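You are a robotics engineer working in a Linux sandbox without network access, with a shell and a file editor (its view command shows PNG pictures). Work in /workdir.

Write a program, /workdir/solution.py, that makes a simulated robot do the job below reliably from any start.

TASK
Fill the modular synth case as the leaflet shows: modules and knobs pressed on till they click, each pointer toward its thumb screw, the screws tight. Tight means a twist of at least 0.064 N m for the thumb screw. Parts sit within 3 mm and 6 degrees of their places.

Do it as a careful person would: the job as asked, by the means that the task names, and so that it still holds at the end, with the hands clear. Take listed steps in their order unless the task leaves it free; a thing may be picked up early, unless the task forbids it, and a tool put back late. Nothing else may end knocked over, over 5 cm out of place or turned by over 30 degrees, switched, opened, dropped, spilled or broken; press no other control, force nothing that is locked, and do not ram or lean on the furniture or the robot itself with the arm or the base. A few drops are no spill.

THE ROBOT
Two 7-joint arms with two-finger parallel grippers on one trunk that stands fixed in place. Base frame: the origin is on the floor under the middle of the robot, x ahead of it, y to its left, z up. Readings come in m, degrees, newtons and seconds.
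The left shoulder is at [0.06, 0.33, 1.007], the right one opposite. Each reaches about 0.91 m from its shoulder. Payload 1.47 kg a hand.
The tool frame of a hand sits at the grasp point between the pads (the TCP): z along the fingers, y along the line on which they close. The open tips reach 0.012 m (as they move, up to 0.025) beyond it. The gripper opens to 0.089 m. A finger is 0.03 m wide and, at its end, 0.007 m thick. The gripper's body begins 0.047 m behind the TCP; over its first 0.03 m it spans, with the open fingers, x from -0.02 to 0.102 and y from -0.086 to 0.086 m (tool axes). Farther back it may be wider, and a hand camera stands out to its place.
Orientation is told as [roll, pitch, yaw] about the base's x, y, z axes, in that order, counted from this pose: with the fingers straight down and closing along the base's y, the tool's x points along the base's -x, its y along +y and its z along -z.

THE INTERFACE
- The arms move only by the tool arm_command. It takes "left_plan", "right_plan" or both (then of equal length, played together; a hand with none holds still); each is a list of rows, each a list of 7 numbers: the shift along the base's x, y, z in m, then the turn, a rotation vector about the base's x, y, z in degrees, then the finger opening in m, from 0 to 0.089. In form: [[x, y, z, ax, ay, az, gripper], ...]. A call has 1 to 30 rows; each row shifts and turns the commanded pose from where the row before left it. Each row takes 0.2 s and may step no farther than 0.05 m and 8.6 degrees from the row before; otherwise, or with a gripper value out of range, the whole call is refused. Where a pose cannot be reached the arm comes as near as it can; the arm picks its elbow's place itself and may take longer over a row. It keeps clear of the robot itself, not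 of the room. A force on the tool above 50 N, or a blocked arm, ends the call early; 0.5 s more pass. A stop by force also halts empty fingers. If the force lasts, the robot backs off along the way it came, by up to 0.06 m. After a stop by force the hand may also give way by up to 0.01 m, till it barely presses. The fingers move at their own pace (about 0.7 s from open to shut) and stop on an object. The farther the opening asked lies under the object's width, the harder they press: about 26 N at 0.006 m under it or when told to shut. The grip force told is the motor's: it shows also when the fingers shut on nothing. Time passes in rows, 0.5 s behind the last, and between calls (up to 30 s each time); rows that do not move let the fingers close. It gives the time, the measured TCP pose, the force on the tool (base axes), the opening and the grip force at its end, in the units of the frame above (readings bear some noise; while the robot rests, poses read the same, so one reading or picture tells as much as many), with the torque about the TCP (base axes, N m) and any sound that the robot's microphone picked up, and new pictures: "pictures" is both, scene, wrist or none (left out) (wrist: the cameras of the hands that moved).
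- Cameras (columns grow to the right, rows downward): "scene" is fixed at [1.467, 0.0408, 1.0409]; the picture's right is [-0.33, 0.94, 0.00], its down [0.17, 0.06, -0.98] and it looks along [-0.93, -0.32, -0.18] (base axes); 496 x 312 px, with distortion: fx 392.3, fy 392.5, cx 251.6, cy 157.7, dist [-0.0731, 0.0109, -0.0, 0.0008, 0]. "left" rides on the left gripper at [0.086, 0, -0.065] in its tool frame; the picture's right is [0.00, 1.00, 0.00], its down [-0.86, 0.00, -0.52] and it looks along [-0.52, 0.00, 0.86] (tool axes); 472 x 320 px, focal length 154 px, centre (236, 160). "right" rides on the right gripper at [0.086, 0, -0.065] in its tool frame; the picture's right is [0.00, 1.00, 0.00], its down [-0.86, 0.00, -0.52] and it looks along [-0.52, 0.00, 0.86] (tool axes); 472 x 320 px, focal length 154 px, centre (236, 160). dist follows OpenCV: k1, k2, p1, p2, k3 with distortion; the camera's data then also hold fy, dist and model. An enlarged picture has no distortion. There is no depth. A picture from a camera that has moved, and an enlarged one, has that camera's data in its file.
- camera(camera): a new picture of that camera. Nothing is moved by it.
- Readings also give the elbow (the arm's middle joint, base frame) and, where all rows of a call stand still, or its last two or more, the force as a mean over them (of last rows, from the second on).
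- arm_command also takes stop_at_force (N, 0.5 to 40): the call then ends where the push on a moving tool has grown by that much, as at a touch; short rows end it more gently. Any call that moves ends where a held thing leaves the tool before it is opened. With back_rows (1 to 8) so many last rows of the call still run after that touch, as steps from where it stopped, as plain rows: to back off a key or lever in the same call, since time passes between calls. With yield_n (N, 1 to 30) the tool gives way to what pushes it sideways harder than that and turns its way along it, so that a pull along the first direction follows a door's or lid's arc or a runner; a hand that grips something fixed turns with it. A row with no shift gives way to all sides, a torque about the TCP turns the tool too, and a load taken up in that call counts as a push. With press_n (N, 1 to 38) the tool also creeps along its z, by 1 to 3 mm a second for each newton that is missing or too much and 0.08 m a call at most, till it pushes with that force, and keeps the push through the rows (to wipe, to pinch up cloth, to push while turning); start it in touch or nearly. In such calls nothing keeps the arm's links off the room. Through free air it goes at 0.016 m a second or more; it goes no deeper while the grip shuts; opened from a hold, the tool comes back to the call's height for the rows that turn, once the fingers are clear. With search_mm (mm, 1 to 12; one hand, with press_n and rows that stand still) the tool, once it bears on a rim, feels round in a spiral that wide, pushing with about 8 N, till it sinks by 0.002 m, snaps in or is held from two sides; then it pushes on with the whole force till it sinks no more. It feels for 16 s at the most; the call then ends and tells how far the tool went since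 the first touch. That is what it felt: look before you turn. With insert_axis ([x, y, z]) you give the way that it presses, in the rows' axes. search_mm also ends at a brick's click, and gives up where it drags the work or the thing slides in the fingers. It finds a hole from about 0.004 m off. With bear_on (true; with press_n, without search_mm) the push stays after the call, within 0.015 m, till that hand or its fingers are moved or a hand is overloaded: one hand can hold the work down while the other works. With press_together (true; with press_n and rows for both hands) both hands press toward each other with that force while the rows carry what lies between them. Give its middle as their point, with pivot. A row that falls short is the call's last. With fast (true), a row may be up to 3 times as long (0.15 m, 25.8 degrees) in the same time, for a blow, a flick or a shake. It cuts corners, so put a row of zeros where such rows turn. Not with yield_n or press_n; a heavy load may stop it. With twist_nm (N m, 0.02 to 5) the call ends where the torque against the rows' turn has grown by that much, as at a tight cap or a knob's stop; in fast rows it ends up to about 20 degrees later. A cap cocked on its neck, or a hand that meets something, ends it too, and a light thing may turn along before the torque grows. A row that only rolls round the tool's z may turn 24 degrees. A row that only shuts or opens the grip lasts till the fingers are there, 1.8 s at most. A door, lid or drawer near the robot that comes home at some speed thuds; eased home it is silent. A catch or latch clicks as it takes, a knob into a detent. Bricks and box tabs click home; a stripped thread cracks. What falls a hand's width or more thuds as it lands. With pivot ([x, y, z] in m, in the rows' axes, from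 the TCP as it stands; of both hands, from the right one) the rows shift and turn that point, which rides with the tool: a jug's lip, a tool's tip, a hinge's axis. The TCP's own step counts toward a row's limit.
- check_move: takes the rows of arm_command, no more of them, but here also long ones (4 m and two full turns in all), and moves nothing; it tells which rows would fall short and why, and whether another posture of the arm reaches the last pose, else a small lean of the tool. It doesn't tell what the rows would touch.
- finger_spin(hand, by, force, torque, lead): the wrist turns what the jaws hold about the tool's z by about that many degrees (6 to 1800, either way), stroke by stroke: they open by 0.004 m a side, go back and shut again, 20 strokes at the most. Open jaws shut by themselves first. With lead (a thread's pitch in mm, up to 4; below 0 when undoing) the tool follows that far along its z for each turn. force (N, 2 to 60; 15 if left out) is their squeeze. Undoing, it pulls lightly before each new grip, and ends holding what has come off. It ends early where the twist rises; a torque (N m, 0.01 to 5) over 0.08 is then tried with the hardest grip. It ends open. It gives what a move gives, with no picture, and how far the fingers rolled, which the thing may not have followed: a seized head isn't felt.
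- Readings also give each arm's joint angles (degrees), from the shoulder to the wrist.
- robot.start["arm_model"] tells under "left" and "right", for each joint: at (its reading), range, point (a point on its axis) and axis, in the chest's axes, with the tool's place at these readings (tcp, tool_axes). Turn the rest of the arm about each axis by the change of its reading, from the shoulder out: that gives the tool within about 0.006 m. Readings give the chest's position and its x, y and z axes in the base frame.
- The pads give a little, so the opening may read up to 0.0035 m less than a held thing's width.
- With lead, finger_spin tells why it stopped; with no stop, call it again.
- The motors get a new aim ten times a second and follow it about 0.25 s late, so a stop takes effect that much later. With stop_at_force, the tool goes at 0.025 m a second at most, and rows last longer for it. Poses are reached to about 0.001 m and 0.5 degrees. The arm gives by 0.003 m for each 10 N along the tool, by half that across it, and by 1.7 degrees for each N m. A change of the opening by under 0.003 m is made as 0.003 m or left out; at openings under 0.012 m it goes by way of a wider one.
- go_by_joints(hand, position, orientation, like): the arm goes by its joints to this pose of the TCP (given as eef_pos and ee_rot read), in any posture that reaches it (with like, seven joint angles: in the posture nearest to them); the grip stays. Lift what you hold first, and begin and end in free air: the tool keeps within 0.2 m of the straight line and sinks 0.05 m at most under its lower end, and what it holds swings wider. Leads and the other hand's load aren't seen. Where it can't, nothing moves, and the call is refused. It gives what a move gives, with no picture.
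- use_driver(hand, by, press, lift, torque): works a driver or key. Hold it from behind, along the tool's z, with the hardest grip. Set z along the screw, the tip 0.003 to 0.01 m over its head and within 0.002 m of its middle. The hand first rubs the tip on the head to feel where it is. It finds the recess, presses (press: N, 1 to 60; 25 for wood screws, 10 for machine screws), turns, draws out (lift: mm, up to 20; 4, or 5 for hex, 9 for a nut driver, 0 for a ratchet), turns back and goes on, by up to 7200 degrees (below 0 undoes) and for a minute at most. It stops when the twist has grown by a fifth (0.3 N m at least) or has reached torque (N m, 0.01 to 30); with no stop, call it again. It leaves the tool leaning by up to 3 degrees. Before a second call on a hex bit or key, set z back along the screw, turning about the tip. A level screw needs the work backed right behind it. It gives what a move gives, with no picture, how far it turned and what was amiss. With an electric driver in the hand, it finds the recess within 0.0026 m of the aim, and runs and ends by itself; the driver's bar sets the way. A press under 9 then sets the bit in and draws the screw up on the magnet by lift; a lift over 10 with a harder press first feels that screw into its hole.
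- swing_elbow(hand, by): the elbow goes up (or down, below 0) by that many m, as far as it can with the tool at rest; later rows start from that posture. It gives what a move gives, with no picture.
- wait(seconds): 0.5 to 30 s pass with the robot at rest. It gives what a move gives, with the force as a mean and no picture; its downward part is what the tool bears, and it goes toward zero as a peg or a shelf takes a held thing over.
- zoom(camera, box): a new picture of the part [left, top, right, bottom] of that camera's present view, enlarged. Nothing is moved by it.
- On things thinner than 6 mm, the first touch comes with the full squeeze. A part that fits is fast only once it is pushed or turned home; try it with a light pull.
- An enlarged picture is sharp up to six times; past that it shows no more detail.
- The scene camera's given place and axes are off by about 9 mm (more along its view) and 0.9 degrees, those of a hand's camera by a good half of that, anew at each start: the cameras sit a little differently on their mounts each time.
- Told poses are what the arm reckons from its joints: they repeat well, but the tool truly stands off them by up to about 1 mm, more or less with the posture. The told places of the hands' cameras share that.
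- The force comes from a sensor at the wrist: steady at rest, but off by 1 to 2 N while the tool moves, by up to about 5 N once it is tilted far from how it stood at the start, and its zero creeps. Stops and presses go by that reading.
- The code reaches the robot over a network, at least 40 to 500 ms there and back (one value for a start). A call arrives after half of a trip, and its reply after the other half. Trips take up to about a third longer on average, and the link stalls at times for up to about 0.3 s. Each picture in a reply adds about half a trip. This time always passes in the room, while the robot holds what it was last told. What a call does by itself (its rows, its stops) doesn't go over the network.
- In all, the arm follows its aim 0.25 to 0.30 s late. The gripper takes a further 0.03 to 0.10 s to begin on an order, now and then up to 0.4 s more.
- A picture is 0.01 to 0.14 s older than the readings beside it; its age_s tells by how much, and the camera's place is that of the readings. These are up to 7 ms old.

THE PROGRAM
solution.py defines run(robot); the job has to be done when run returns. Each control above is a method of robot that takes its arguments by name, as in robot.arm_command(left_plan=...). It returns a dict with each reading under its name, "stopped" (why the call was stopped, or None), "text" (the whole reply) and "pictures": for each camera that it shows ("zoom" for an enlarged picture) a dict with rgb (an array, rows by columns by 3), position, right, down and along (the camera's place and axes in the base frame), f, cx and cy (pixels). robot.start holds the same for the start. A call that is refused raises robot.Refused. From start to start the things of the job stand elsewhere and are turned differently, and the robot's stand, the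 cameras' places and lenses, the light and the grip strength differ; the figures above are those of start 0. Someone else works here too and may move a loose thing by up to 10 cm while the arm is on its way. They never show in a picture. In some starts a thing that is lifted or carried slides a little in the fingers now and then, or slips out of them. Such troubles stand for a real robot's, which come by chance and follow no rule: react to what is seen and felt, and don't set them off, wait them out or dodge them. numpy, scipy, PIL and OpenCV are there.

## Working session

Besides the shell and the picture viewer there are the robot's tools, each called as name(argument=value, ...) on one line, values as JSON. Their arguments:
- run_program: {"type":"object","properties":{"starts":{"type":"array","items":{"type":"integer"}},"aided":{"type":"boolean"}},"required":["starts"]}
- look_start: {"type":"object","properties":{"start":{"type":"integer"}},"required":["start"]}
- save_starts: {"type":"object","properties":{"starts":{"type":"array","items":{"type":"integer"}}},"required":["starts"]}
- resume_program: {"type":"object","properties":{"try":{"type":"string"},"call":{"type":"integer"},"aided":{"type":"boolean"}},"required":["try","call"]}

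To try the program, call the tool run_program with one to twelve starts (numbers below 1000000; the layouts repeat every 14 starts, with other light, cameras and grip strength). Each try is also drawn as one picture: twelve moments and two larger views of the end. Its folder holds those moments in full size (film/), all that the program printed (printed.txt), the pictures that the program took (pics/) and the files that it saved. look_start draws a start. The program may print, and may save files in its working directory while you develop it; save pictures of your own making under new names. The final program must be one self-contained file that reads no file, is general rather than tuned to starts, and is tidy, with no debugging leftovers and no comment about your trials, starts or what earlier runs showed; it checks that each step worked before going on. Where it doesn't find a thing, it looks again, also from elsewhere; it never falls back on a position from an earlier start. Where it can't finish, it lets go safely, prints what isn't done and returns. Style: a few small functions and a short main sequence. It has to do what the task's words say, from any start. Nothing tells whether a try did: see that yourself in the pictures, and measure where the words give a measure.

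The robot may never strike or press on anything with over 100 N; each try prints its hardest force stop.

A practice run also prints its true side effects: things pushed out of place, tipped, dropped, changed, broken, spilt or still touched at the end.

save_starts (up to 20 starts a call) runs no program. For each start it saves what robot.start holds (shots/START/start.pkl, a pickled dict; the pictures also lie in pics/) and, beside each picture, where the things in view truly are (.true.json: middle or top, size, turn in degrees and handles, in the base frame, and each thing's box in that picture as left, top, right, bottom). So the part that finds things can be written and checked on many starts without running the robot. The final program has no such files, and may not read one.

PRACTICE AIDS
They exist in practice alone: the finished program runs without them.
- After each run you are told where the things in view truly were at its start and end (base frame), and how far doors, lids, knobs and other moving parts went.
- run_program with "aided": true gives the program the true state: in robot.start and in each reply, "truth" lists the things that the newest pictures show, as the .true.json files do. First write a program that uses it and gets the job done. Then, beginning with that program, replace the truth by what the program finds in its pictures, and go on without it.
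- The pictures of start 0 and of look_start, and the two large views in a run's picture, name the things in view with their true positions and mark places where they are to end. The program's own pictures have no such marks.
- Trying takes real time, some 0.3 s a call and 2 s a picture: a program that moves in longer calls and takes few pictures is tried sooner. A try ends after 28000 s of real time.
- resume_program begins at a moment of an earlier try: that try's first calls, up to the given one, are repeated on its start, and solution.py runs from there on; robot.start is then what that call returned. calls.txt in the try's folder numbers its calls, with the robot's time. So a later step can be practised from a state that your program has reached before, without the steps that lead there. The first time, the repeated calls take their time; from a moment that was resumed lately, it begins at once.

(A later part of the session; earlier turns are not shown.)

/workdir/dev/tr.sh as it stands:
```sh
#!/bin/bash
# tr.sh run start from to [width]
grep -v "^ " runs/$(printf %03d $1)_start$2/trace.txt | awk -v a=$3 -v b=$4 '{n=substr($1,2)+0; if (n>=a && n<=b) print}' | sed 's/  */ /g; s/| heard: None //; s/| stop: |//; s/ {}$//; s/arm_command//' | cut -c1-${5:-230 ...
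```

View /workdir/runs/017_start12/film.png

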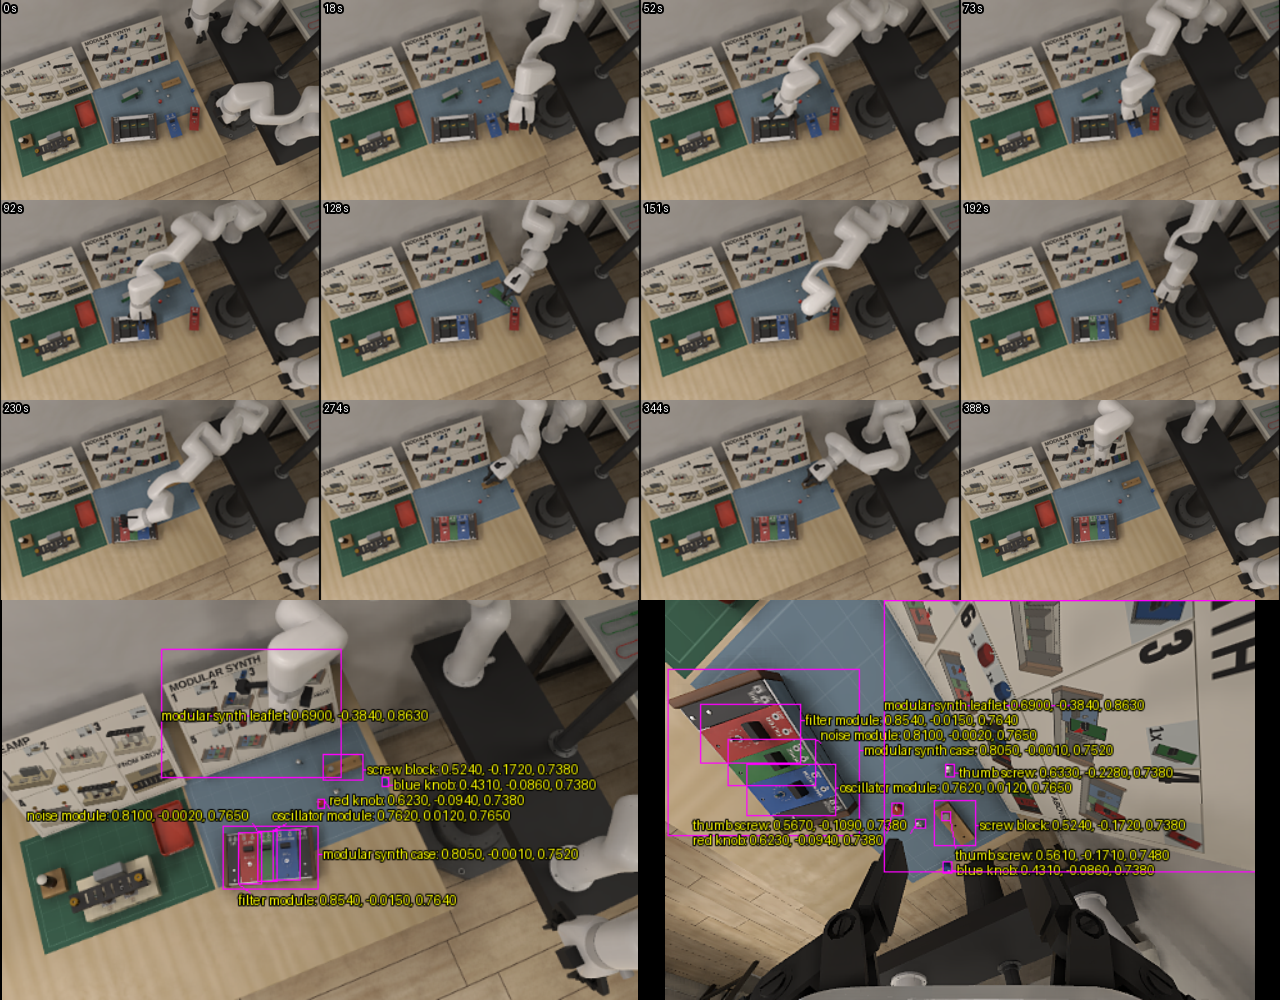

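```bash
cd /workdir && for s in 13 2 7; do echo == $s; dev/tr.sh 17 $s 0 420 | grep -E "plan|let_go" | sed 's/\[[^]]*\] \(True\|False\).*//; s/^\[\([0-9]*\) t[0-9]*\]/\1/' | awk '/plan/{printf "\n%s",$0} /let_go/{printf " => %s",$0}' | sed 's/let_go q//g; s/\.//g'; echo; done; grep -h "leant\|hardest" runs/017_start13/trace.txt | sed 's/.*{\(.*\)}/\1/' | sort | uniq | head -5
```

```text
== 13

29 plan oscillator w26 c074 t5@-69 > t5@93 case  => 47  [ 31 57 -46 73 52 70 63]
57 plan noise w12 c035 t50@-12 > t50@30 table  => 71  [ -3 40 34 136 13 -43 -29]
77 plan noise w26 c075 t0@-67 > t0@-6 case  => 95  [ 0 61 8 53 -2 66 -89]
107 plan filter w12 c059 t10@172 > t10@4 case  => 125  [ 12 69 -16 40 16 65 -4]
135 plan screw 1 w16 c061 t10@-158 > t75@0 block  => 152  [ 58 76 -38 143 25 -84 49]
160 plan screw 2 w16 c100 t0@126 > t0@0 table  => 174  [ 162 -49 -126 107 -51 52 32]
180 plan screw 2 w16 c061 t10@-150 > t75@-0 block  => 192  [135 -22 -92 111 -41 30 48] => 197  [ 84 -35 -72 144 -57 39 43] => 202  [ 80 -33 -64 143 -51 41 39] => 207  [ 73 -36 -54 143 -48 46 36]
233 plan screw 2 w16 c061 t10@-5 > t75@-0 block  => 251  [ 42 67 -23 147 23 -95 34] => 277  [ 84 -11 -41 112 -8 66 6] => 283  [ 56 -16 -53 154 -31 24 23] => 289  [ 56 -16 -52 154 -30 24 22] => 295  [ 55 -15 -51 154 -29 23 21] => 301  [ 54 -15 -51 154 -28 23 20]
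== 2

29 plan oscillator w12 c051 t20@12 > t20@0 case  => 49  [ 29 70 -24 45 18 48 14]
59 plan noise w12 c066 t0@-72 > t0@-152 table  => 73  [ 43 23 -11 125 8 32 -4]
79 plan noise w12 c046 t60@30 > t25@0 case  => 96  [ 2 54 25 76 -45 35 -134]
107 plan filter w12 c075 t0@-71 > t0@113 case  => 124  [18 59 3 55 -4 65 20]
134 plan screw 1 w16 c061 t10@150 > t75@-75 block  => 151  [ 57 56 -23 94 -46 79 143]
159 plan screw 2 w16 c061 t10@21 > t75@-0 block  => 176  [105 103 -53 155 23 -55 97]
184 plan screw 3 w16 c061 t10@-83 > t75@0 block  => 201  [ 91 84 -38 155 42 -68 68] => 215  [ 40 49 -29 82 23 45 16]
225 plan screw 1 w16 c067 t0@-10 > t0@-145 oscillator  => 249  [ 8 59 4 55 -4 66 -3]
259 plan screw 2 w16 c067 t0@-38 > t1@12 noise  => 280  [10 44 2 82 -2 51 10]
290 plan screw 3 w16 c067 t0@11 > t0@-87 filter  => 310  [11 36 3 96 -3 46 9]
320 plan blue knob w20 c075 t0@78 > t1@35 oscillator  => 340  [ 7 60 10 56 -8 62 -36]
350 plan red knob w20 c075 t0@93 > t0@121 filter  => 370  [ 1 40 17 92 -11 48 -58]
== 7

29 plan oscillator w26 c074 t5@93 > t5@-2 case  => 39  [ 45 22 -31 107 19 54 -84]
46 plan oscillator w26 c074 t5@93 > t5@-2 case  => 66  [ 33 63 -41 61 39 64 -3]
76 plan noise w12 c035 t36@-7 > t50@120 table  => 92  [ 25 48 -31 90 61 91 32]
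98 plan noise w26 c074 t5@30 > t5@-2 case  => 114  [ 27 56 -32 69 31 57 -6]
124 plan filter w12 c075 t0@33 > t0@16 case  => 143  [ 7 56 -6 61 5 64 -87]
153 plan screw 1 w16 c061 t10@-78 > t75@0 block  => 169  [ 50 69 -32 143 23 -85 39]
177 plan screw 2 w16 c061 t10@16 > t75@0 block  => 193  [ 57 73 -34 149 28 -87 48]
201 plan screw 3 w16 c061 t10@-44 > t75@-90 block  => 219  [ 93 89 -68 104 14 74 109]
228 plan red knob w20 c075 t0@85 > t0@0 table  => 243  [ 57 36 -32 112 28 39 -22] => 255  [ 42 43 -39 97 34 46 -9]
265 plan screw 1 w16 c067 t0@-16 > t1@15 oscillator  => 287  [10 58 5 58 -5 62 -2]
297 plan screw 2 w16 c067 t0@56 > t1@-146 noise  => 319  [ 6 58 4 56 -4 66 -5]
329 plan screw 3 w16 c067 t0@-140 > t1@-7 filter  => 347  [ 15 55 -18 65 16 61 106]
357 plan blue knob w20 c075 t0@62 > t1@-6 oscillator  => 375  [ 22 49 -12 75 10 55 28]
385 plan red knob w20 c075 t0@46 > t1@-7 filter  => 409  [ 28 28 -2 118 1 28 -4] => 413  [ 28 18 -2 117 0 40 -4]
420 plan red knob w20 c075 t0@86 > t1@-10 filter 
'hardest press of base, trunk or arm so far': '87 N', 'stops so far': 2
'hardest press of base, trunk or arm so far': '87 N', 'stops so far': 3
'the right forearm leant on something, up to 14 N': '', 'stops so far': 1
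'the right forearm leant on something, up to 71 N': '', 'hardest press of base, trunk or arm so far': '87 N', 'stops so far': 3
'the right forearm leant on something, up to 8 N': '', 'stops so far': 1
```

```bash
cd /workdir && dev/tr.sh 17 2 325 376 | grep -v "locate\|yield"; echo; dev/tr.sh 17 7 350 470 | grep -v "locate\|yield"
```

```text
[330 t1073] fit 71 blue knob held 0.92 [ 750.8 -173.8 821.1] d [-1.1 -1.3 -0.9 -1.5 1.4 -0.5]
[334 t1078] fit 72 oscillator 0.63 [ 755.5 -155.2 764.3] d [-0.5 -1.3 -0.5 -0.2 -0.4 -0.2]
[335 t1078] fit 73 blue knob held 0.92 [ 752.6 -172.7 805. ] d [-0.1 -0.1 -0.2 -0. -0.1 -0.5]
[339 t1086] *  {'stop_at_force': 3} | stop: stopped in row 5 : touch F [0.0, 0.0, 0.1] T [-0.03, 0.04, -0.03] p [0.7522, -0.1726, 0.8104] w 0.0197 q [7.2, 58.7, 10.1, 54.8, -7.9, 64.3, -35.9]
[340 t1088] *  {'stop_at_force': 25} | stop: stopped in row 10 : touch | heard: snap F [-0.9, -0.4, 0.7] T [0.02, 0.03, -0.01] p [0.7539, -0.1715, 0.7957] w 0.0197 q [7.1, 59.6, 10.1, 55.7, -7.9, 62.0, -36.0]
[340 t1088] let_go q [ 7. 60. 10. 56. -8. 62. -36.]
[346 t1096] fit 74 blue knob 0.97 [ 752.7 -172.3 780.3] d [-1. -0.2 4.9 -0. 0.6 -4.4]
[346 t1096] snap_on red knob q [10. 29. 4. 98. -2. 38. 2.]
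[348 t1099] fit 75 filter 0.68 [ 661.2 -137.7 761.8] d [-1. -0.4 -0.7 0.4 0.2 -0.2]
[350 t1102] fit 76 red knob 0.99 [568.7 -81.8 737.9] d [ -1.2 0.7 -1.7 0.1 0. -21.5]
[350 t1102] plan red knob w20 c0.75 t0@93 > t0@121 filter [ 658.3 -155.6 798. ] True 0.4s
[354 t1109] fit 77 red knob 0.87 [568.8 -81.7 738.2] d [0.1 0.1 0.3 0. 0.1 0. ]
[360 t1121] fit 78 red knob held 0.72 [ 657.2 -157.9 822.4] d [-0.3 -1.9 -0.6 -1.2 0.8 0. ]
[364 t1126] fit 79 filter 0.79 [ 660.2 -139.9 761.7] d [-1. -2.1 -0. -0. -0.1 0.2]
[365 t1126] fit 80 red knob held 0.72 [ 657.6 -156.2 802.8] d [-0. -0. 0. -0.1 0.2 -0.1]
[367 t1130] *  {'stop_at_force': 3} | stop: stopped in row 5 : touch F [-0.1, -0.1, 0.4] T [-0.04, 0.03, -0.01] p [0.6581, -0.156, 0.8107] w 0.0197 q [2.1, 39.7, 17.2, 89.2, -11.7, 51.7, -58.5]
[368 t1132] *  {'stop_at_force': 25} | stop: stopped in row 6 : touch F [0.2, 0.1, 0.0] T [-0.04, 0.08, -0.02] p [0.658, -0.155, 0.8075] w 0.0197 q [2.2, 39.9, 17.1, 89.6, -11.9, 50.9, -58.4]
[369 t1142] *  {'press_n': 32, 'search_mm': 3, 'insert_axis': [0, 0, -1]} | stop: stopped in row 2 : it sank and bears again, or is held from two sides F [-0.5, -0.5, 1.0] T [-0.02, 0.1, -0.01] p [0.6567, -0.1572, 0.7981] w 0.0197
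[370 t1144] *  {'stop_at_force': 32} | stop: stopped in row 6 : touch | heard: snap F [1.4, 0.6, -1.3] T [0.08, 0.06, -0.07] p [0.6569, -0.157, 0.7959] w 0.0197 q [1.3, 40.2, 17.4, 91.5, -11.3, 47.8, -58.4]
[370 t1144] let_go q [ 1. 40. 17. 92. -11. 48. -58.]
[376 t1153] fit 81 red knob 0.77 [ 657.4 -157.3 780.9] d [ 0.2 0.5 4.8 -0.4 0. -0. ]

[353 t1019] fit 73 screw 3 0.75 [ 744.7 -281.4 772.2] d [ 0.1 0.2 0.2 0.1 -0. -0. ]
[353 t1019] snap_on blue knob q [ 2. 24. 2. 106. -1. 34. 1.]
[355 t1021] fit 74 oscillator 0.95 [ 693. -182.7 762.4] d [ 0.7 -0.1 0.1 -0.2 -0.1 -0.8]
[357 t1024] fit 75 blue knob 0.90 [ 521.5 -346.7 738. ] d [ 1.7 0.8 0.3 0. -0. -16.7]
[357 t1024] plan blue knob w20 c0.75 t0@62 > t1@-6 oscillator [ 710.5 -183.5 798.9] True 0.4s
[362 t1034] fit 76 blue knob 0.80 [ 521.1 -346.6 738.3] d [-0.4 0.1 0.3 -0. 0. -0.1]
[368 t1045] fit 77 blue knob held 0.89 [ 710.5 -183.3 822.6] d [-0.4 0.2 -0.5 0.4 0.5 0.9]
[371 t1048] fit 78 oscillator 0.92 [ 691.2 -182.1 762.4] d [-1.7 0.6 -0. 0. 0.1 0.1]
[372 t1048] fit 79 blue knob held 0.92 [ 710.5 -183.4 803.7] d [-0.3 0.1 -0.2 0.3 0.5 0.9]
[374 t1052] *  {'stop_at_force': 3} | stop: stopped in row 6 : touch F [1.4, -0.4, -0.3] T [0.11, 0.11, 0.01] p [0.7093, -0.1831, 0.8044] w 0.0196 q [21.6, 48.1, -12.5, 74.8, 9.7, 56.3, 27.7]
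[375 t1054] *  {'stop_at_force': 25} | stop: stopped in row 7 : touch | heard: snap F [2.1, 0.0, -4.6] T [0.04, -0.12, -0.04] p [0.7106, -0.1834, 0.7973] w 0.0196 q [21.5, 48.8, -12.4, 74.8, 9.7, 55.4, 27.8]
[375 t1054] let_go q [ 22. 49. -12. 75. 10. 55. 28.]
[381 t1061] fit 80 blue knob 0.98 [ 711.3 -183.2 781.7] d [ 0.7 0.1 4.3 0.8 -0.6 0. ]
[381 t1061] snap_on red knob q [ 20. 21. -7. 111. 4. 34. -3.]
[383 t1063] fit 81 filter 1.00 [ 688.8 -279.2 762. ] d [-0.5 -0.3 0.1 0.1 0. -0.8]
[385 t1066] fit 82 red knob 0.89 [545.6 -91.2 737.9] d [ 1.8 1.2 1.1 0.3 0.1 -4. ]
[385 t1066] plan red knob w20 c0.75 t0@46 > t1@-7 filter [ 706.1 -280. 798.6] True 0.2s
[390 t1074] fit 83 red knob 0.77 [545.3 -91.5 738.1] d [-0.3 -0.3 0.2 -0. -0. 0.5]
[396 t1086] fit 84 red knob held 0.89 [ 704.9 -279.7 822.4] d [-1.3 0.1 -0.3 0.3 1. 0.2]
[398 t1088] fit 85 filter 0.87 [ 687.2 -279.1 762.1] d [-1.6 0.2 0.1 0. -0. 0.3]
[399 t1088] fit 86 red knob held 0.91 [ 710.2 -280.5 806.5] d [ 3.3 -0.2 2.9 0.3 3.8 -0. ]
[401 t1091] *  {'stop_at_force': 3} | stop: stopped in row 4 : touch F [0.1, -0.3, 0.8] T [0.08, 0.12, 0.01] p [0.7011, -0.2798, 0.8104] w 0.02 q [15.0, 40.1, -12.9, 88.8, 9.7, 46.5, 2.2]
[402 t1094] *  {'stop_at_force': 25} | stop: stopped in row 8 : touch F [0.0, -0.5, 0.1] T [0.08, 0.04, 0.01] p [0.7024, -0.2801, 0.8035] w 0.0196 q [14.9, 40.7, -12.6, 89.4, 9.6, 44.8, 1.7]
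[403 t1100] *  {'press_n': 32, 'search_mm': 3, 'insert_axis': [0, 0, -1]} | stop: stopped in row 2 : it sank and bears again, or is held from two sides F [0.2, -0.5, 1.5] T [0.08, 0.1, 0.0] p [0.6955, -0.2809, 0.7967] w 0.0196 q [
[404 t1102] *  {'stop_at_force': 32} | stop: stopped in row 6 : touch F [-1.2, -0.8, 3.4] T [0.1, 0.14, 0.02] p [0.6962, -0.2807, 0.7965] w 0.0196 q [14.3, 40.2, -11.9, 91.2, 9.6, 43.6, 1.4]
[404 t1102] !! TROUBLE the red knob did not click
[404 t1102] recover q [ 14. 40. -12. 91. 10. 44. 1.]
[408 t1109] set_down q [ 28. 18. -2. 117. 1. 40. -4.]
[409 t1114] *  {'stop_at_force': 3} | stop: stopped in row 19 : touch F [0.4, -0.6, 0.1] T [0.11, 0.08, 0.01] p [0.5407, -0.0926, 0.7568] w 0.0196 q [28.4, 28.5, -2.0, 118.2, 1.1, 28.3, -4.4]
[409 t1114] let_go q [ 28. 28. -2. 118. 1. 28. -4.]
[413 t1118] let_go q [ 28. 18. -2. 117. 0. 40. -4.]
[416 t1122] snap_on red knob q [ 28. 16. -2. 116. 0. 43. -4.]
[418 t1124] fit 87 filter 0.99 [ 688.9 -279.2 762.2] d [ 1.7 -0.1 0.1 -0.1 0.3 -0.3]
[420 t1126] fit 88 red knob 0.82 [548.3 -83.7 737.9] d [ 4.4 7.3 -2.5 0.3 0.4 30.2]
[420 t1126] plan red knob w20 c0.75 t0@86 > t1@-10 filter [ 706.4 -280. 798.8] True 0.2s
[426 t1136] fit 89 red knob 0.83 [548.1 -84. 738.1] d [-0.2 -0.3 0.3 -0. 0. -0.7]
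[432 t1144] fit 90 red knob held 0.90 [ 706.3 -279.9 823.5] d [-0.5 0.1 0.9 0.3 3. -0.5]
[436 t1149] fit 91 filter 0.83 [ 686.6 -278.9 762.4] d [-2.4 0.3 0.1 0. 0. -0. ]
[437 t1149] fit 92 red knob held 0.89 [ 707.3 -280. 803.4] d [ 0.8 -0. 0.1 -0.1 -3. -0.3]
[440 t1153] *  {'stop_at_force': 3} | stop: stopped in row 5 : touch F [0.5, -0.6, 0.2] T [0.1, 0.09, 0.01] p [0.7048, -0.2798, 0.8112] w 0.02 q [12.3, 44.0, -10.8, 80.3, 8.8, 55.7, 1.9]
[441 t1156] *  {'stop_at_force': 25} | stop: stopped in row 9 : touch F [0.5, -0.3, 1.5] T [0.1, 0.1, 0.0] p [0.7051, -0.2794, 0.8027] w 0.0196 q [12.7, 44.7, -10.9, 80.7, 8.2, 54.4, 2.5]
[442 t1168] *  {'press_n': 32, 'search_mm': 3, 'insert_axis': [0, 0, -1]} | stop: stopped in row 2 : it sank and bears again, or is held from two sides F [0.6, -0.8, 2.2] T [0.11, 0.1, 0.0] p [0.6952, -0.2803, 0.7972] w 0.0196 q [
[443 t1170] *  {'stop_at_force': 32} | stop: stopped in row 7 : touch F [-1.1, -0.5, 3.1] T [0.07, 0.11, 0.02] p [0.6987, -0.2811, 0.7958] w 0.0196 q [12.5, 45.7, -10.6, 79.6, 6.9, 56.6, 2.9]
[443 t1170] !! TROUBLE the red knob did not click
[443 t1170] recover q [ 12. 46. -11. 80. 7. 57. 3.]
[447 t1177] set_down q [ 27. 22. -0. 110. -0. 48. -4.]
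[448 t1181] *  {'stop_at_force': 3} | stop: stopped in row 19 : touch F [0.2, -0.4, 0.0] T [0.05, 0.06, 0.01] p [0.5445, -0.0909, 0.7558] w 0.0196 q [26.5, 31.3, -0.2, 111.8, -0.3, 37.0, -4.2]
[448 t1181] let_go q [ 26. 31. -0. 112. -0. 37. -4.]
[452 t1186] let_go q [ 26. 22. 0. 110. -0. 48. -4.]
[455 t1189] snap_on red knob q [ 26. 20. 0. 109. -0. 51. -4.]
[457 t1191] fit 93 filter 0.99 [ 688.7 -278.6 762.2] d [ 2.2 0.3 -0.2 0. 0.1 0.3]
[459 t1194] fit 94 red knob 0.88 [543.7 -91. 737.9] d [-1. -0.2 0.3 0.2 -0.1 -3.4]
[459 t1194] plan red knob w20 c0.75 t0@64 > t1@-11 filter [ 706.3 -279.4 798.7] True 0.2s
[463 t1200] fit 95 red knob 0.87 [543.2 -91.3 738.2] d [-0.5 -0.3 0.3 -0. 0. -0.1]
[468 t1208] *  {} | stop: stopped in row 5 : the held thing left the tool F [0.6, -0.7, 0.1] T [0.13, 0.11, 0.01] p [0.6656, -0.2078, 0.8447] w 0.0 q [16.3, 35.3, -6.4, 88.5, 4.7, 56.0, 1.7]
[468 t1208] !! TROUBLE a move was stopped in row 5 (right hand): the held thing left the tool; the commanded pose is now the measured one
[468 t1208] recover q [16. 35. -6. 88. 5. 56. 2.]
[469 t1209] let_go q [16. 35. -6. 88. 5. 56. 2.]
```

```bash
cd /workdir; ls; wc -l src/*.py dev/*; cat src/00_head.py src/10_shapes.py
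```

```text
build.sh
dev
lst.py
mont.py
pics
runs
shots
solution.py
src
start0
    64 src/00_head.py
   160 src/10_shapes.py
   101 src/20_vision.py
   116 src/25_chart.py
    62 src/30_arm.py
   143 src/35_hand.py
   114 src/40_plan.py
   144 src/45_look.py
   187 src/50_skills.py
    42 src/60_main.py
    60 dev/base.py
    58 dev/data.py
    17 dev/e1.py
    29 dev/e2.py
    35 dev/e3.py
    38 dev/e4.py
    53 dev/e5.py
    82 dev/e6.py
    46 dev/e7.py
    51 dev/e8.py
    51 dev/e9.py
   110 dev/fit.py
    10 dev/ims.py
     5 dev/joint.pkl
    54 dev/kin.py
    14 dev/lib.py
    13 dev/show.py
    17 dev/t.py
    18 dev/t_cal.py
    15 dev/t_joint.py
     9 dev/t_lay.py
    15 dev/t_plan.py
    14 dev/t_screw.py
     3 dev/tr.sh
    63 dev/trace.py
    29 dev/viz.py
   117 dev/x_arm.py
  2159 total
"""Fills the modular synth case with the right arm. Lengths are in mm, angles in degrees."""
from functools import cache
from itertools import islice, product

import cv2
import numpy as np
from numpy.linalg import inv, norm
from scipy.ndimage import gaussian_filter1d
from scipy.spatial import ConvexHull
from scipy.spatial.transform import Rotation


class Trouble(Exception):
    """A step did not work."""


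# ---------------------------------------------------------------- poses

X, Y, Z = np.eye(3)
DOWN = np.diag([1., -1, -1, 1])


def pose(point=(0, 0, 0), axes=np.eye(3)):
    T = np.eye(4)
    T[:3, :3], T[:3, 3] = axes, point
    return T


def shift(x=0, y=0, z=0):
    return pose((x, y, z))


def twist(v):
    return pose(v[:3], Rotation.from_rotvec(v[3:], degrees=True).as_matrix())


def turn(axis, angle):
    return twist(np.r_[0, 0, 0, axis * angle])


def put(T, points):
    return np.asarray(points) @ T[:3, :3].T + T[:3, 3]


def gap(A, B):
    """The shift and the turn that lead from pose A to pose B, in the base's axes."""
    spin = Rotation.from_matrix(B[..., :3, :3] @ np.swapaxes(A[..., :3, :3], -1, -2))
    return np.concatenate([B[..., :3, 3] - A[..., :3, 3], spin.as_rotvec(degrees=True)], -1)


def near(A, B, distance, angle):
    d = gap(A, B)
    return norm(d[:3]) < distance and norm(d[3:]) < angle


def heading(v):
    return np.degrees(np.arctan2(v[1], v[0]))


def lean(azimuth, tilt, roll=0):
    """Tool axes with the fingers tilted from straight down toward the azimuth."""
    return turn(Z, azimuth) @ turn(Y, -tilt) @ turn(Z, roll) @ DOWN


# ---------------------------------------------------------------- shapes

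def block(x, y, z, bevel=0):
    """Corners of a box; a single number is a half size about zero."""
    spans = np.array([(-s, s) if np.isscalar(s) else s for s in (x, y, z)], float)
    corners = np.array(list(product(*spans)))
    inward = np.sign(spans.mean(1) - corners) * bevel
    return np.vstack([corners + inward * (1 - axis) for axis in np.eye(3)])


def circle(x, y, z, radius, n=24):
    a = np.arange(n) * 2 * np.pi / n
    return np.c_[x + radius * np.cos(a), y + radius * np.sin(a), np.full(n, z)]


def lathe(*profile, y=0):
    return np.vstack([circle(0, y, z, radius) for radius, z in profile])


def line(a, b, step=3, faces=(Z, -Z)):
    """Edge samples: place, direction and the normals of the two faces that meet there."""
    a, b = np.array(a, float), np.array(b, float)
    n = max(1, round(norm(b - a) / step))
    places = a + (np.arange(n)[:, None] + .5) / n * (b - a)
    return np.stack([places, *(np.tile(v, (n, 1)) for v in ((b - a) / norm(b - a), *faces))], 1)


def loop(points, step=3):
    return np.vstack([line(a, b, step) for a, b in zip(points, np.roll(points, 1, 0))])


class Shape:
    """Convex solids (colour, corners), with the edges of the sharp ones and with the marks that are printed on them."""

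    def __init__(self, sharp, blunt=(), marks=(), step=3):
        self.colours, hulls = zip(*((colour, ConvexHull(corners)) for colour, corners in (*sharp, *blunt)))
        self.planes = [np.unique(h.equations.round(6), axis=0) for h in hulls]
        self.frames = np.array([pose((h.max_bound + h.min_bound) / 2) for h in hulls])
        self.halves = np.array([(h.max_bound - h.min_bound) / 2 for h in hulls])
        self.corners = np.vstack([h.points[h.vertices] for h in hulls])
        self.middle = (self.corners.max(0) + self.corners.min(0)) / 2
        self.radius = norm(self.corners - self.middle, axis=1).max()
        edges = [np.zeros((0, 4, 3)), *marks]
        for hull in hulls[:len(sharp)]:
            normals = hull.equations[:, :3]
            for (i, k), j in np.ndenumerate(hull.neighbors):
                if i < j and normals[i] @ normals[j] < .9999:
                    edges.append(line(*hull.points[np.delete(hull.simplices[i], k)], step, normals[[i, j]]))
        self.edges = np.vstack(edges)

    def crossings(self, starts, ends):
        """Where the lines from the starts (0) to the ends (1) enter and leave each solid."""
        spans = []
        for planes in self.planes:
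            outside = starts @ planes[:, :3].T + planes[:, 3] + .15
            rate = (ends - starts) @ planes[:, :3].T + 1e-9
            spans.append([np.where(rate < 0, -outside / rate, -np.inf).max(1), np.where(rate > 0, -outside / rate, np.inf).min(1)])
        return np.swapaxes(spans, 0, 1)


def case_shape():
    marks = [loop(circle(x, SCREW_Y, 38, 1.65, 12)) for x in BAYS.values()]
    for s in (1, -1):
        marks += [line((-72, s * y, 38), (72, s * y, 38), 4) for y in (48.6, 66.7)]
        marks += [loop(circle(s * x, -51.3, 40.2, 4.65, 12)) for x in (85, 98.2)]
        marks += [line((s * 76.4, y - 7, 40), (s * 76.4, y + 7, 40)) for y in (57, -57)]
    cheeks = [('brown', block(x, 69, (0, 44), 1)) for x in ((-119, -107), (107, 119))]
    walls = [('grey', block(107, y, (0, 38))) for y in ((-66.7, -48.5), (48.5, 66.7))]
    walls += [('black', block(x, 64.2, (0, 40))) for x in ((-107, -76.4), (76.4, 107))]
    walls += [(None, block((x - 2, x + 2), 48.5, (0, 34))) for x in DIVIDERS] + [(None, block(107, 60, (0, 8)))]
    return Shape(cheeks, walls, marks, 4)


def module_shape(colour, half, shaft):
    sharp = [('grey', block(half - 2.6, 45, (0, 30))), (colour, block(half, 64.25, (30, 31.7))),
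             ('black', block(13, (-26, -14), (31, 52), .9))]
    marks = [loop(circle(0, SCREW_Y, 31.7, 2.5, 12))]
    marks += [loop(circle(s * half * .44, -51.3, 31.8, 4.65, 12)) for s in (1, -1)]
    return Shape(sharp, [('grey', lathe((3, 32), (3, 46), y=SHAFT_Y))] * shaft, marks)


def knob_shape(colour):
    marks = [line((x, 0, 17.1), (x, 9.2, 17.1), .6) for x in (-.85, .85)] + [loop(circle(0, 0, 17, 9.2))]
    return Shape([(colour, lathe((10, 0), (9.2, 17)))], [('grey', block(.9, (0, 9.2), (16, 17.2)))], marks, 2)


def finger_shape(x, y, z, radius):
    """A flat piece of a finger, its end at z with rounded corners."""
    rim = np.vstack([circle(s * (x - radius), z - radius, 0, radius, 16) for s in (1, -1)])[:, :2]
    return np.array([(u, v, w) for (u, w), v in product([*rim, (x, z - 38), (-x, z - 38)], y)])


def finger_tip(opening):
    """How far the finger tips reach beyond the TCP."""
    return np.sqrt(55 ** 2 - (opening / 2 - 9) ** 2) - 29.7


@cache
def hand_shape(opening):
    y, z = opening / 2, finger_tip(opening)
    sharp, blunt = [], [block(26, 52, (-80, -46)), block(38, 52, (-150, -80)), block((-60, -30), 18, (-119, -80))]
    for side in ((1, 1, 1), (1, -1, 1)):
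        sharp += [side * finger_shape(half, (y + a, y + b), z - back, r) for half, a, b, back, r in FINGER]
        blunt += [side * block(15, (y + 2, y + 20), (z - 66, z - 38)), side * block(8, (y + 15, y + 43), (z - 88, z - 46))]
    return Shape([('black', s) for s in sharp], [('black', s) for s in blunt], (), 1)


FINGER = [(14.6, 0, 1.5, 1, 3), (16, 1.5, 6.9, 0, 4), (8.5, 6.9, 12.9, 7.5, 7)]
WIDEST, GAPE, CRUISE, SPIN_REACH = 88, 9, 85, 712
MIDDLE_POSTURE = np.array([25, 10, 0, 100, 0, 70])
SCREW_Y, SHAFT_Y, DIVIDERS = 56, 18, (-15.24, 25.4)
BAYS = {'oscillator': -45.72, 'noise': 5.08, 'filter': 50.8}
KNOBS = {'blue knob': 'oscillator', 'red knob': 'filter'}
SCREWS = ('screw 1', 'screw 2', 'screw 3')
SEATS = {**{name: ('case', shift(x, 0, 8)) for name, x in BAYS.items()},
         **{name: (module, shift(0, SCREW_Y, 31.7)) for name, module in zip(SCREWS, BAYS)},
         **{name: (module, shift(0, SHAFT_Y, 34.5)) for name, module in KNOBS.items()}}
SCREW = [('grey', lathe((7.3, 0), (7.9, .7), (7.9, 12.3), (7.3, 13))), ('steel', lathe((.9, -8), (1.9, -6.6), (1.9, 0)))]
SHAPES = {
    'leaflet': Shape([('grey', block(210, (0, 320), (-3, 0)))], [(None, block(208, (2, 318), (-150, -2)))], (), 8),
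    'case': case_shape(),
    'oscillator': module_shape('blue', 30.3, True),
    'noise': module_shape('green', 20.15, False),
    'filter': module_shape('red', 25.2, True),
    'block': Shape([('brown', block(54, 18, (0, 16)))], (), [loop(circle(x, 0, 16, 2.6, 12)) for x in (-36, 0, 36)]),
    **{name: knob_shape(name.split()[0]) for name in KNOBS},
    **dict.fromkeys(SCREWS, Shape(SCREW, (), [loop(circle(0, 0, 13, 7.25), .5)], 1)),
    'wall': Shape([], [(None, block(2000, (205, 700), 2000))]),
    'table': Shape([], [(None, block(2000, 2000, (-500, -3)))]),
}
WRIST = Shape([], [(None, s) for s in (block((70, 110), 22, (-100, -60)), block((30, 95), 10, (-150, -90)), block(44, 44, (-250, -150)))])


def separation(frames, halves, things):
    """The least gap between the things (shape, pose) and each set of boxes (frames, half sizes); below zero they overlap."""
    if len(frames) > 200:
        return np.concatenate([separation(part, halves, things) for part in np.array_split(frames, 2)])
    others = inv(np.vstack([T @ shape.frames for shape, T in things]))
    sizes = np.vstack([shape.halves for shape, _ in things])
    middles = np.tensordot(frames[..., 3], others[:, :3], (-1, -1))
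    gaps = norm(np.maximum(abs(middles) - sizes, 0), axis=-1) - norm(halves, axis=1)[:, None]
    i, j, k = np.nonzero(gaps < 20)
    R = others[k, :3, :3] @ frames[i, j, :3, :3]
    own = R.transpose(0, 2, 1)
    axes = np.concatenate([0 * own + np.eye(3), own, np.cross(np.eye(3)[:, None], own[:, None]).reshape(-1, 9, 3)], 1)
    spans = abs(axes @ middles[i, j, k, :, None]) - abs(axes) @ sizes[k, :, None] - abs(axes @ R) @ halves[j, :, None]
    lengths = norm(axes, axis=2)
    gaps[i, j, k] = np.where(lengths > .05, spans[..., 0] / (lengths + 1e-9), -99).max(1)
    return gaps.min((1, 2))


def rests(name):
    """The ways in which a thing can rest on the table."""
    tilts = {'leaflet': [turn(X, 56)], **dict.fromkeys(SCREWS, [turn(Y, 90)]),
             **dict.fromkeys(BAYS, [turn(Y, a) for a in (0, 85, -85)])}.get(name, [np.eye(4)])
    shape = SHAPES[name]
    lowest = [put(T, shape.corners)[:, 2].min() if name != 'leaflet' else 0 for T in tilts]
    return [shift(*-put(T, shape.middle)[:2] * (name != 'leaflet'), -z) @ T for T, z in zip(tilts, lowest)]
```

```bash
cd /workdir; cat src/20_vision.py src/25_chart.py
```

```text
# ---------------------------------------------------------------- fitting shapes to pictures

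class View:
    """A picture of the hand's camera, with the camera's pose and the hand that may hide things in it."""

    def __init__(self, picture, camera, hand):
        self.rgb = picture['rgb'].astype(np.float32)
        self.f, self.centre = picture['f'], np.array([picture['cx'], picture['cy']]) - .5
        self.camera, self.hand = camera, hand

    def pixels(self, points):
        p = put(inv(self.camera), points)
        return p[..., :2] / np.maximum(p[..., 2:], 1) * self.f + self.centre

    def shows(self, pixels):
        return ((pixels > 2) & (pixels < np.array(self.rgb.shape[1::-1]) - 3)).all(-1)

    def unhidden(self):
        """One at the pixels that the hand does not cover, else zero."""
        rows, columns = self.rgb.shape[:2]
        u, v = np.meshgrid(np.arange(4, columns, 8), np.arange(4, rows, 8))
        rays = put(self.camera, np.stack([u - self.centre[0], v - self.centre[1], 0 * u + self.f], -1).reshape(-1, 3))
        free = ~hidden(rays, self.camera[:3, 3], [self.hand]).reshape(u.shape)
        return cv2.resize(cv2.erode(free.astype(np.float32), np.ones((3, 3))), (columns, rows))

    def sample(self, pixels):
        return cv2.remap(self.rgb, pixels.astype(np.float32), None, cv2.INTER_LINEAR, borderMode=cv2.BORDER_REPLICATE)


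def hidden(points, eye, things, beyond=0):
    """Whether the things cut the lines of sight to the points, or their sequels by that many lengths."""
    cut = np.zeros(len(points), bool)
    for shape, T in things:
        enter, leave = shape.crossings(put(inv(T), points), put(inv(T), eye))
        cut |= (np.maximum(enter, -beyond) < np.minimum(leave, 1)).any(0)
    return cut


def outline(shape, T, eye, others=(), beyond=0):
    """The outline and the marks of a shape, as far as they can be seen from the eye."""
    rays = put(inv(T), eye) - shape.edges[:, 0]
    one, other = np.einsum('nfi,ni->fn', shape.edges[:, 2:], rays / norm(rays, axis=1)[:, None])
    edges = shape.edges[(one * other < 0) & ((one != -other) | (abs(one) > .3))]
    return edges[~hidden(put(T, edges[:, 0]), eye, [(shape, T), *others], beyond)]


def find_edges(view, T, edges, reach, dark):
    """Looks across each edge for the picture's own: gives its normal, its place along that, and its strength."""
    at, ahead, out = (view.pixels(put(T, edges[:, 0] + .1 * v)) for v in (0, edges[:, 1], edges[:, 2] + edges[:, 3]))
    along = (ahead - at) / (norm(ahead - at, axis=1)[:, None] + 1e-9)
    across = along[:, ::-1] * (-1, 1)
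    across[((out - at) * across).sum(1) < 0] *= -1
    step = max(.5, reach / 12)
    offsets = np.arange(-16, 17) * step
    spots = at[:, None] + offsets[:, None] * across[:, None]
    profile = np.mean([view.sample(spots + k * max(1, step) * along[:, None]) for k in range(-2, 3)], 0)
    slope = gaussian_filter1d(profile, max(1, .8 / step), axis=1, order=1)
    strength = np.maximum(slope.mean(2), 0) if dark else norm(slope, axis=2)
    peaks = (strength >= np.roll(strength, 1, 1)) & (strength >= np.roll(strength, -1, 1)) & (abs(offsets) <= reach)
    best = np.argmax(peaks * np.sqrt(strength) * np.exp(-(offsets / reach) ** 2), 1).clip(1, 31)
    a, b, c = (strength[np.arange(len(at)), best + k] for k in (-1, 0, 1))
    offset = offsets[best] + step * np.clip(.5 * (a - c) / np.minimum(a - 2 * b + c, -1e-6), -.5, .5)
    return across, (at * across).sum(1) + offset, peaks.any(1) * np.clip(b / 4, 0, 1)


def align(scene, spread, reaches):
    """Finds the unknowns that put the edges of shapes on those in the pictures, and the share of edges that agree.

    scene(x) lists (view, shape, pose, things that may hide it); spread tells how far each unknown may be from zero."""
    x, prior, share = np.zeros(len(spread)), np.diag(np.array(spread, float) ** -2), 0
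    for reach in reaches:
        found = []
        for (view, shape, T, others), *nudged in zip(scene(x), *(scene(x + d) for d in np.eye(len(x)) * .01)):
            eye, fingers = view.camera[:3, 3], shape is view.hand[0]
            edges = outline(shape, T, eye, others, 3 * fingers)
            edges = edges[view.shows(view.pixels(put(T, edges[:, 0])))]
            if len(edges) > 4:
                width = max(2, reach * view.f / norm(put(T, edges[:, 0].mean(0)) - eye))
                across, target, weight = find_edges(view, T, edges, width, fingers)
                places = np.array([(view.pixels(put(P, edges[:, 0])) * across).sum(1) for P in (T, *(n[2] for n in nudged))])
                found.append(((places[1:] - places[0]).T / .01, places[0] - target, weight, np.full(len(edges), width)))
        if not found:
            return x, 0
        J, miss, weight, width = (np.concatenate(v) for v in zip(*found))
        step = np.zeros(len(x))
        for softness in (.6, .6, .3, .3, .3):
            w = weight / (1 + ((miss + J @ step) / (softness * width)) ** 2) ** 2 / (width / 2) ** 2
            step = np.linalg.solve(J.T @ (J * w[:, None]) + prior, -J.T @ (w * miss) - prior @ x)
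        x += step
        share = np.mean(np.minimum(2 * weight, 1) * (abs(miss + J @ step) < width / 2))
    return x, share


def fit(shape, T, views, others, spread, reaches, axes=np.eye(4)):
    """Refines the pose of a thing in some views; spread is told along and about the axes given."""
    frame = pose(put(T, shape.middle), axes[:3, :3])
    local = inv(frame) @ T
    x, share = align(lambda x: [(v, shape, frame @ twist(x) @ local, [v.hand, *others]) for v in views], spread, reaches)
    return frame @ twist(x) @ local, share


# ---------------------------------------------------------------- searching the table

COLOURS = ('blue', 'red', 'green', 'brown', 'steel', 'grey', 'black')


def colour_shares(shade):
    """How much each pixel looks like each of the colours; shade is the logarithm of its ratio to white."""
    r, g, b = cv2.GaussianBlur(shade, (0, 0), 1).transpose(2, 0, 1)
    dark = -2.5 * (np.maximum(g, np.maximum(r, b)) + .85)
    plain = 1.5 - 6 * np.hypot(r - g, b - g)
    shares = (3 * (b - r - .42), 3 * (r - g - .35), 4 * (g - np.maximum(r, b)), 3 * np.minimum(g - b - .05, r - g + .1),
              plain, np.minimum(plain, 1 - dark), dark)
    return np.clip(np.stack(shares, -1), 0, 1)


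def level_grid(middle, size, cell):
    """Points that cover a level rectangle."""
    x, y = np.meshgrid(*(np.arange(-half, half, cell) for half in size), indexing='ij')
    return np.stack([x, y, 0 * x], -1) + middle


def table_height(views, grid):
    """The height at which the fine patterns of all views lie on each other."""
    def agreement(depth):
        patterns = []
        for view in views:
            pixels = view.pixels(grid - depth * Z)
            shade = np.log(view.sample(pixels).mean(2) + 10)
            fine = cv2.GaussianBlur(shade, (0, 0), .7) - cv2.GaussianBlur(shade, (0, 0), 1)
            patterns.append(np.tanh(300 * fine) * view.shows(pixels))
        return np.mean(np.sum(patterns, 0) ** 2 - np.sum(np.square(patterns), 0))

    rough = max(np.arange(120, 450, 10), key=agreement)
    return grid[0, 0, 2] - max(rough + np.arange(-10, 22, 2), key=agreement)


def top_view(shape, T, cell):
    """What a resting thing shows from above: some samples of its edges, and some spots of each of its colours."""
    random = np.random.default_rng(0)
    edges = shape.edges @ T[:3, :3].T + np.outer((1, 0, 0, 0), T[:3, 3])
    edges = edges[((edges[:, 2, 2] > .02) != (edges[:, 3, 2] > .02)) & (abs(edges[:, 1, 2]) < .9) & (edges[:, 0, 2] < 64)]
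    edges = random.permutation(edges[~hidden(edges[:, 0], 1e5 * Z, [(shape, T)])])[:80]
    corners = put(T, shape.corners)
    floor = random.uniform(corners.min(0), corners.max(0), (900, 3)) * (1, 1, 0)
    enter, leave = shape.crossings(put(inv(T), floor), put(inv(T), floor + Z))
    tops = np.where(enter < leave, leave, -1)
    points, colours = floor + tops.max(0)[:, None] * Z, np.array(shape.colours)[tops.argmax(0)]
    spots = {colour: points[(colours == colour) & (abs(points[:, 2] - 32) < 32)] for colour in COLOURS}
    least = 900 * 6 * cell ** 2 / np.ptp(corners[:, :2], axis=0).prod()
    return edges, {colour: points[:24] for colour, points in spots.items() if len(points) > least}


class Chart:
    """What some views show of edges and colours, laid out on level planes over a grid on the table."""

    def __init__(self, views, grid, white):
        self.grid, self.cell = grid, norm(grid[0, 1] - grid[0, 0])
        self.planes = np.zeros((17, len(COLOURS) + 2, *grid.shape[:2]), np.float32)
        seen = np.zeros_like(self.planes[:, :1])
        for view in views:
            shade = np.log((view.rgb + 8) / (white + 8))
            pictures = cv2.GaussianBlur(shade, (0, 0), .8), colour_shares(shade), view.unhidden()
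            for layer in range(17):
                pixels = view.pixels(grid + 4 * layer * Z).astype(np.float32)
                shade, colours, shown = (cv2.remap(picture, pixels, None, cv2.INTER_LINEAR) for picture in pictures)
                dx, dy = (cv2.Sobel(shade, -1, k, 1 - k) for k in (0, 1))
                edge = np.stack([dx * dx - dy * dy, 2 * dx * dy, dx * dx + dy * dy]).sum(-1)
                shown = cv2.erode(shown, np.ones((3, 3)))
                self.planes[layer] += shown * np.vstack([colours.transpose(2, 0, 1), edge[:2] / (edge[2] + .3)])
                seen[layer] += shown
        self.planes /= seen + .1

    def match(self, shape, rest):
        """For each cell, the best agreement of a thing that rests there, and its yaw."""
        edges, spots = top_view(shape, rest, self.cell)
        size, pad = self.grid.shape[:2], int((shape.radius + 50) / self.cell)
        planes = np.pad(self.planes, ((0, 0), (0, 0), (pad, pad), (pad, pad)))

        def mean(points, channel, weights=1):
            total = np.zeros(size, np.float32)
            cells = np.rint(points / (self.cell, self.cell, 4) + (pad, pad, 0)).astype(int)
            for (i, j, layer), weight in zip(cells, np.broadcast_to(weights, len(cells)) / len(cells)):
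                cv2.scaleAdd(planes[layer, channel, i:i + size[0], j:j + size[1]], weight, total, total)
            return total

        best, yaws = np.zeros(size), np.zeros(size)
        for yaw in np.linspace(0, 360, 2 * int(min(shape.radius, 140) / 2 + 8), endpoint=False):
            spin, double = turn(Z, yaw), np.radians(2 * (heading(edges[:, 1].T) + yaw))
            score = -mean(put(spin, edges[:, 0]), -2, np.cos(double)) - mean(put(spin, edges[:, 0]), -1, np.sin(double))
            for colour, points in spots.items():
                share = mean(put(spin, points), COLOURS.index(colour))
                if shape.radius < 30 and colour == shape.colours[0]:
                    share -= mean(put(spin, circle(*put(rest, shape.middle), shape.radius + 3, 16)), COLOURS.index(colour))
                score *= np.maximum(share + .05, 0) ** (1 / len(spots))
            yaws[score > best] = yaw
            best = np.maximum(best, score)
        return best, yaws


    def candidates(self, name, free, apart):
        """The poses at which a thing matches in the free cells, some way apart, the best first."""
        ways = rests(name)
        scores, yaws = np.swapaxes([self.match(SHAPES[name], rest) for rest in ways], 0, 1)
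        scores *= free
        while scores.max() > .1:
            k, *cell = np.unravel_index(scores.argmax(), scores.shape)
            place = self.grid[(*cell,)]
            yield shift(*place) @ turn(Z, yaws[(k, *cell)]) @ ways[k]
            scores[:, norm(self.grid - place, axis=2) < apart] = 0


def white_of(views):
    sample = np.vstack([view.rgb[::4, ::4].reshape(-1, 3) for view in views])
    return np.median(sample[sample.min(1) >= np.percentile(sample.min(1), 98)], 0)
```

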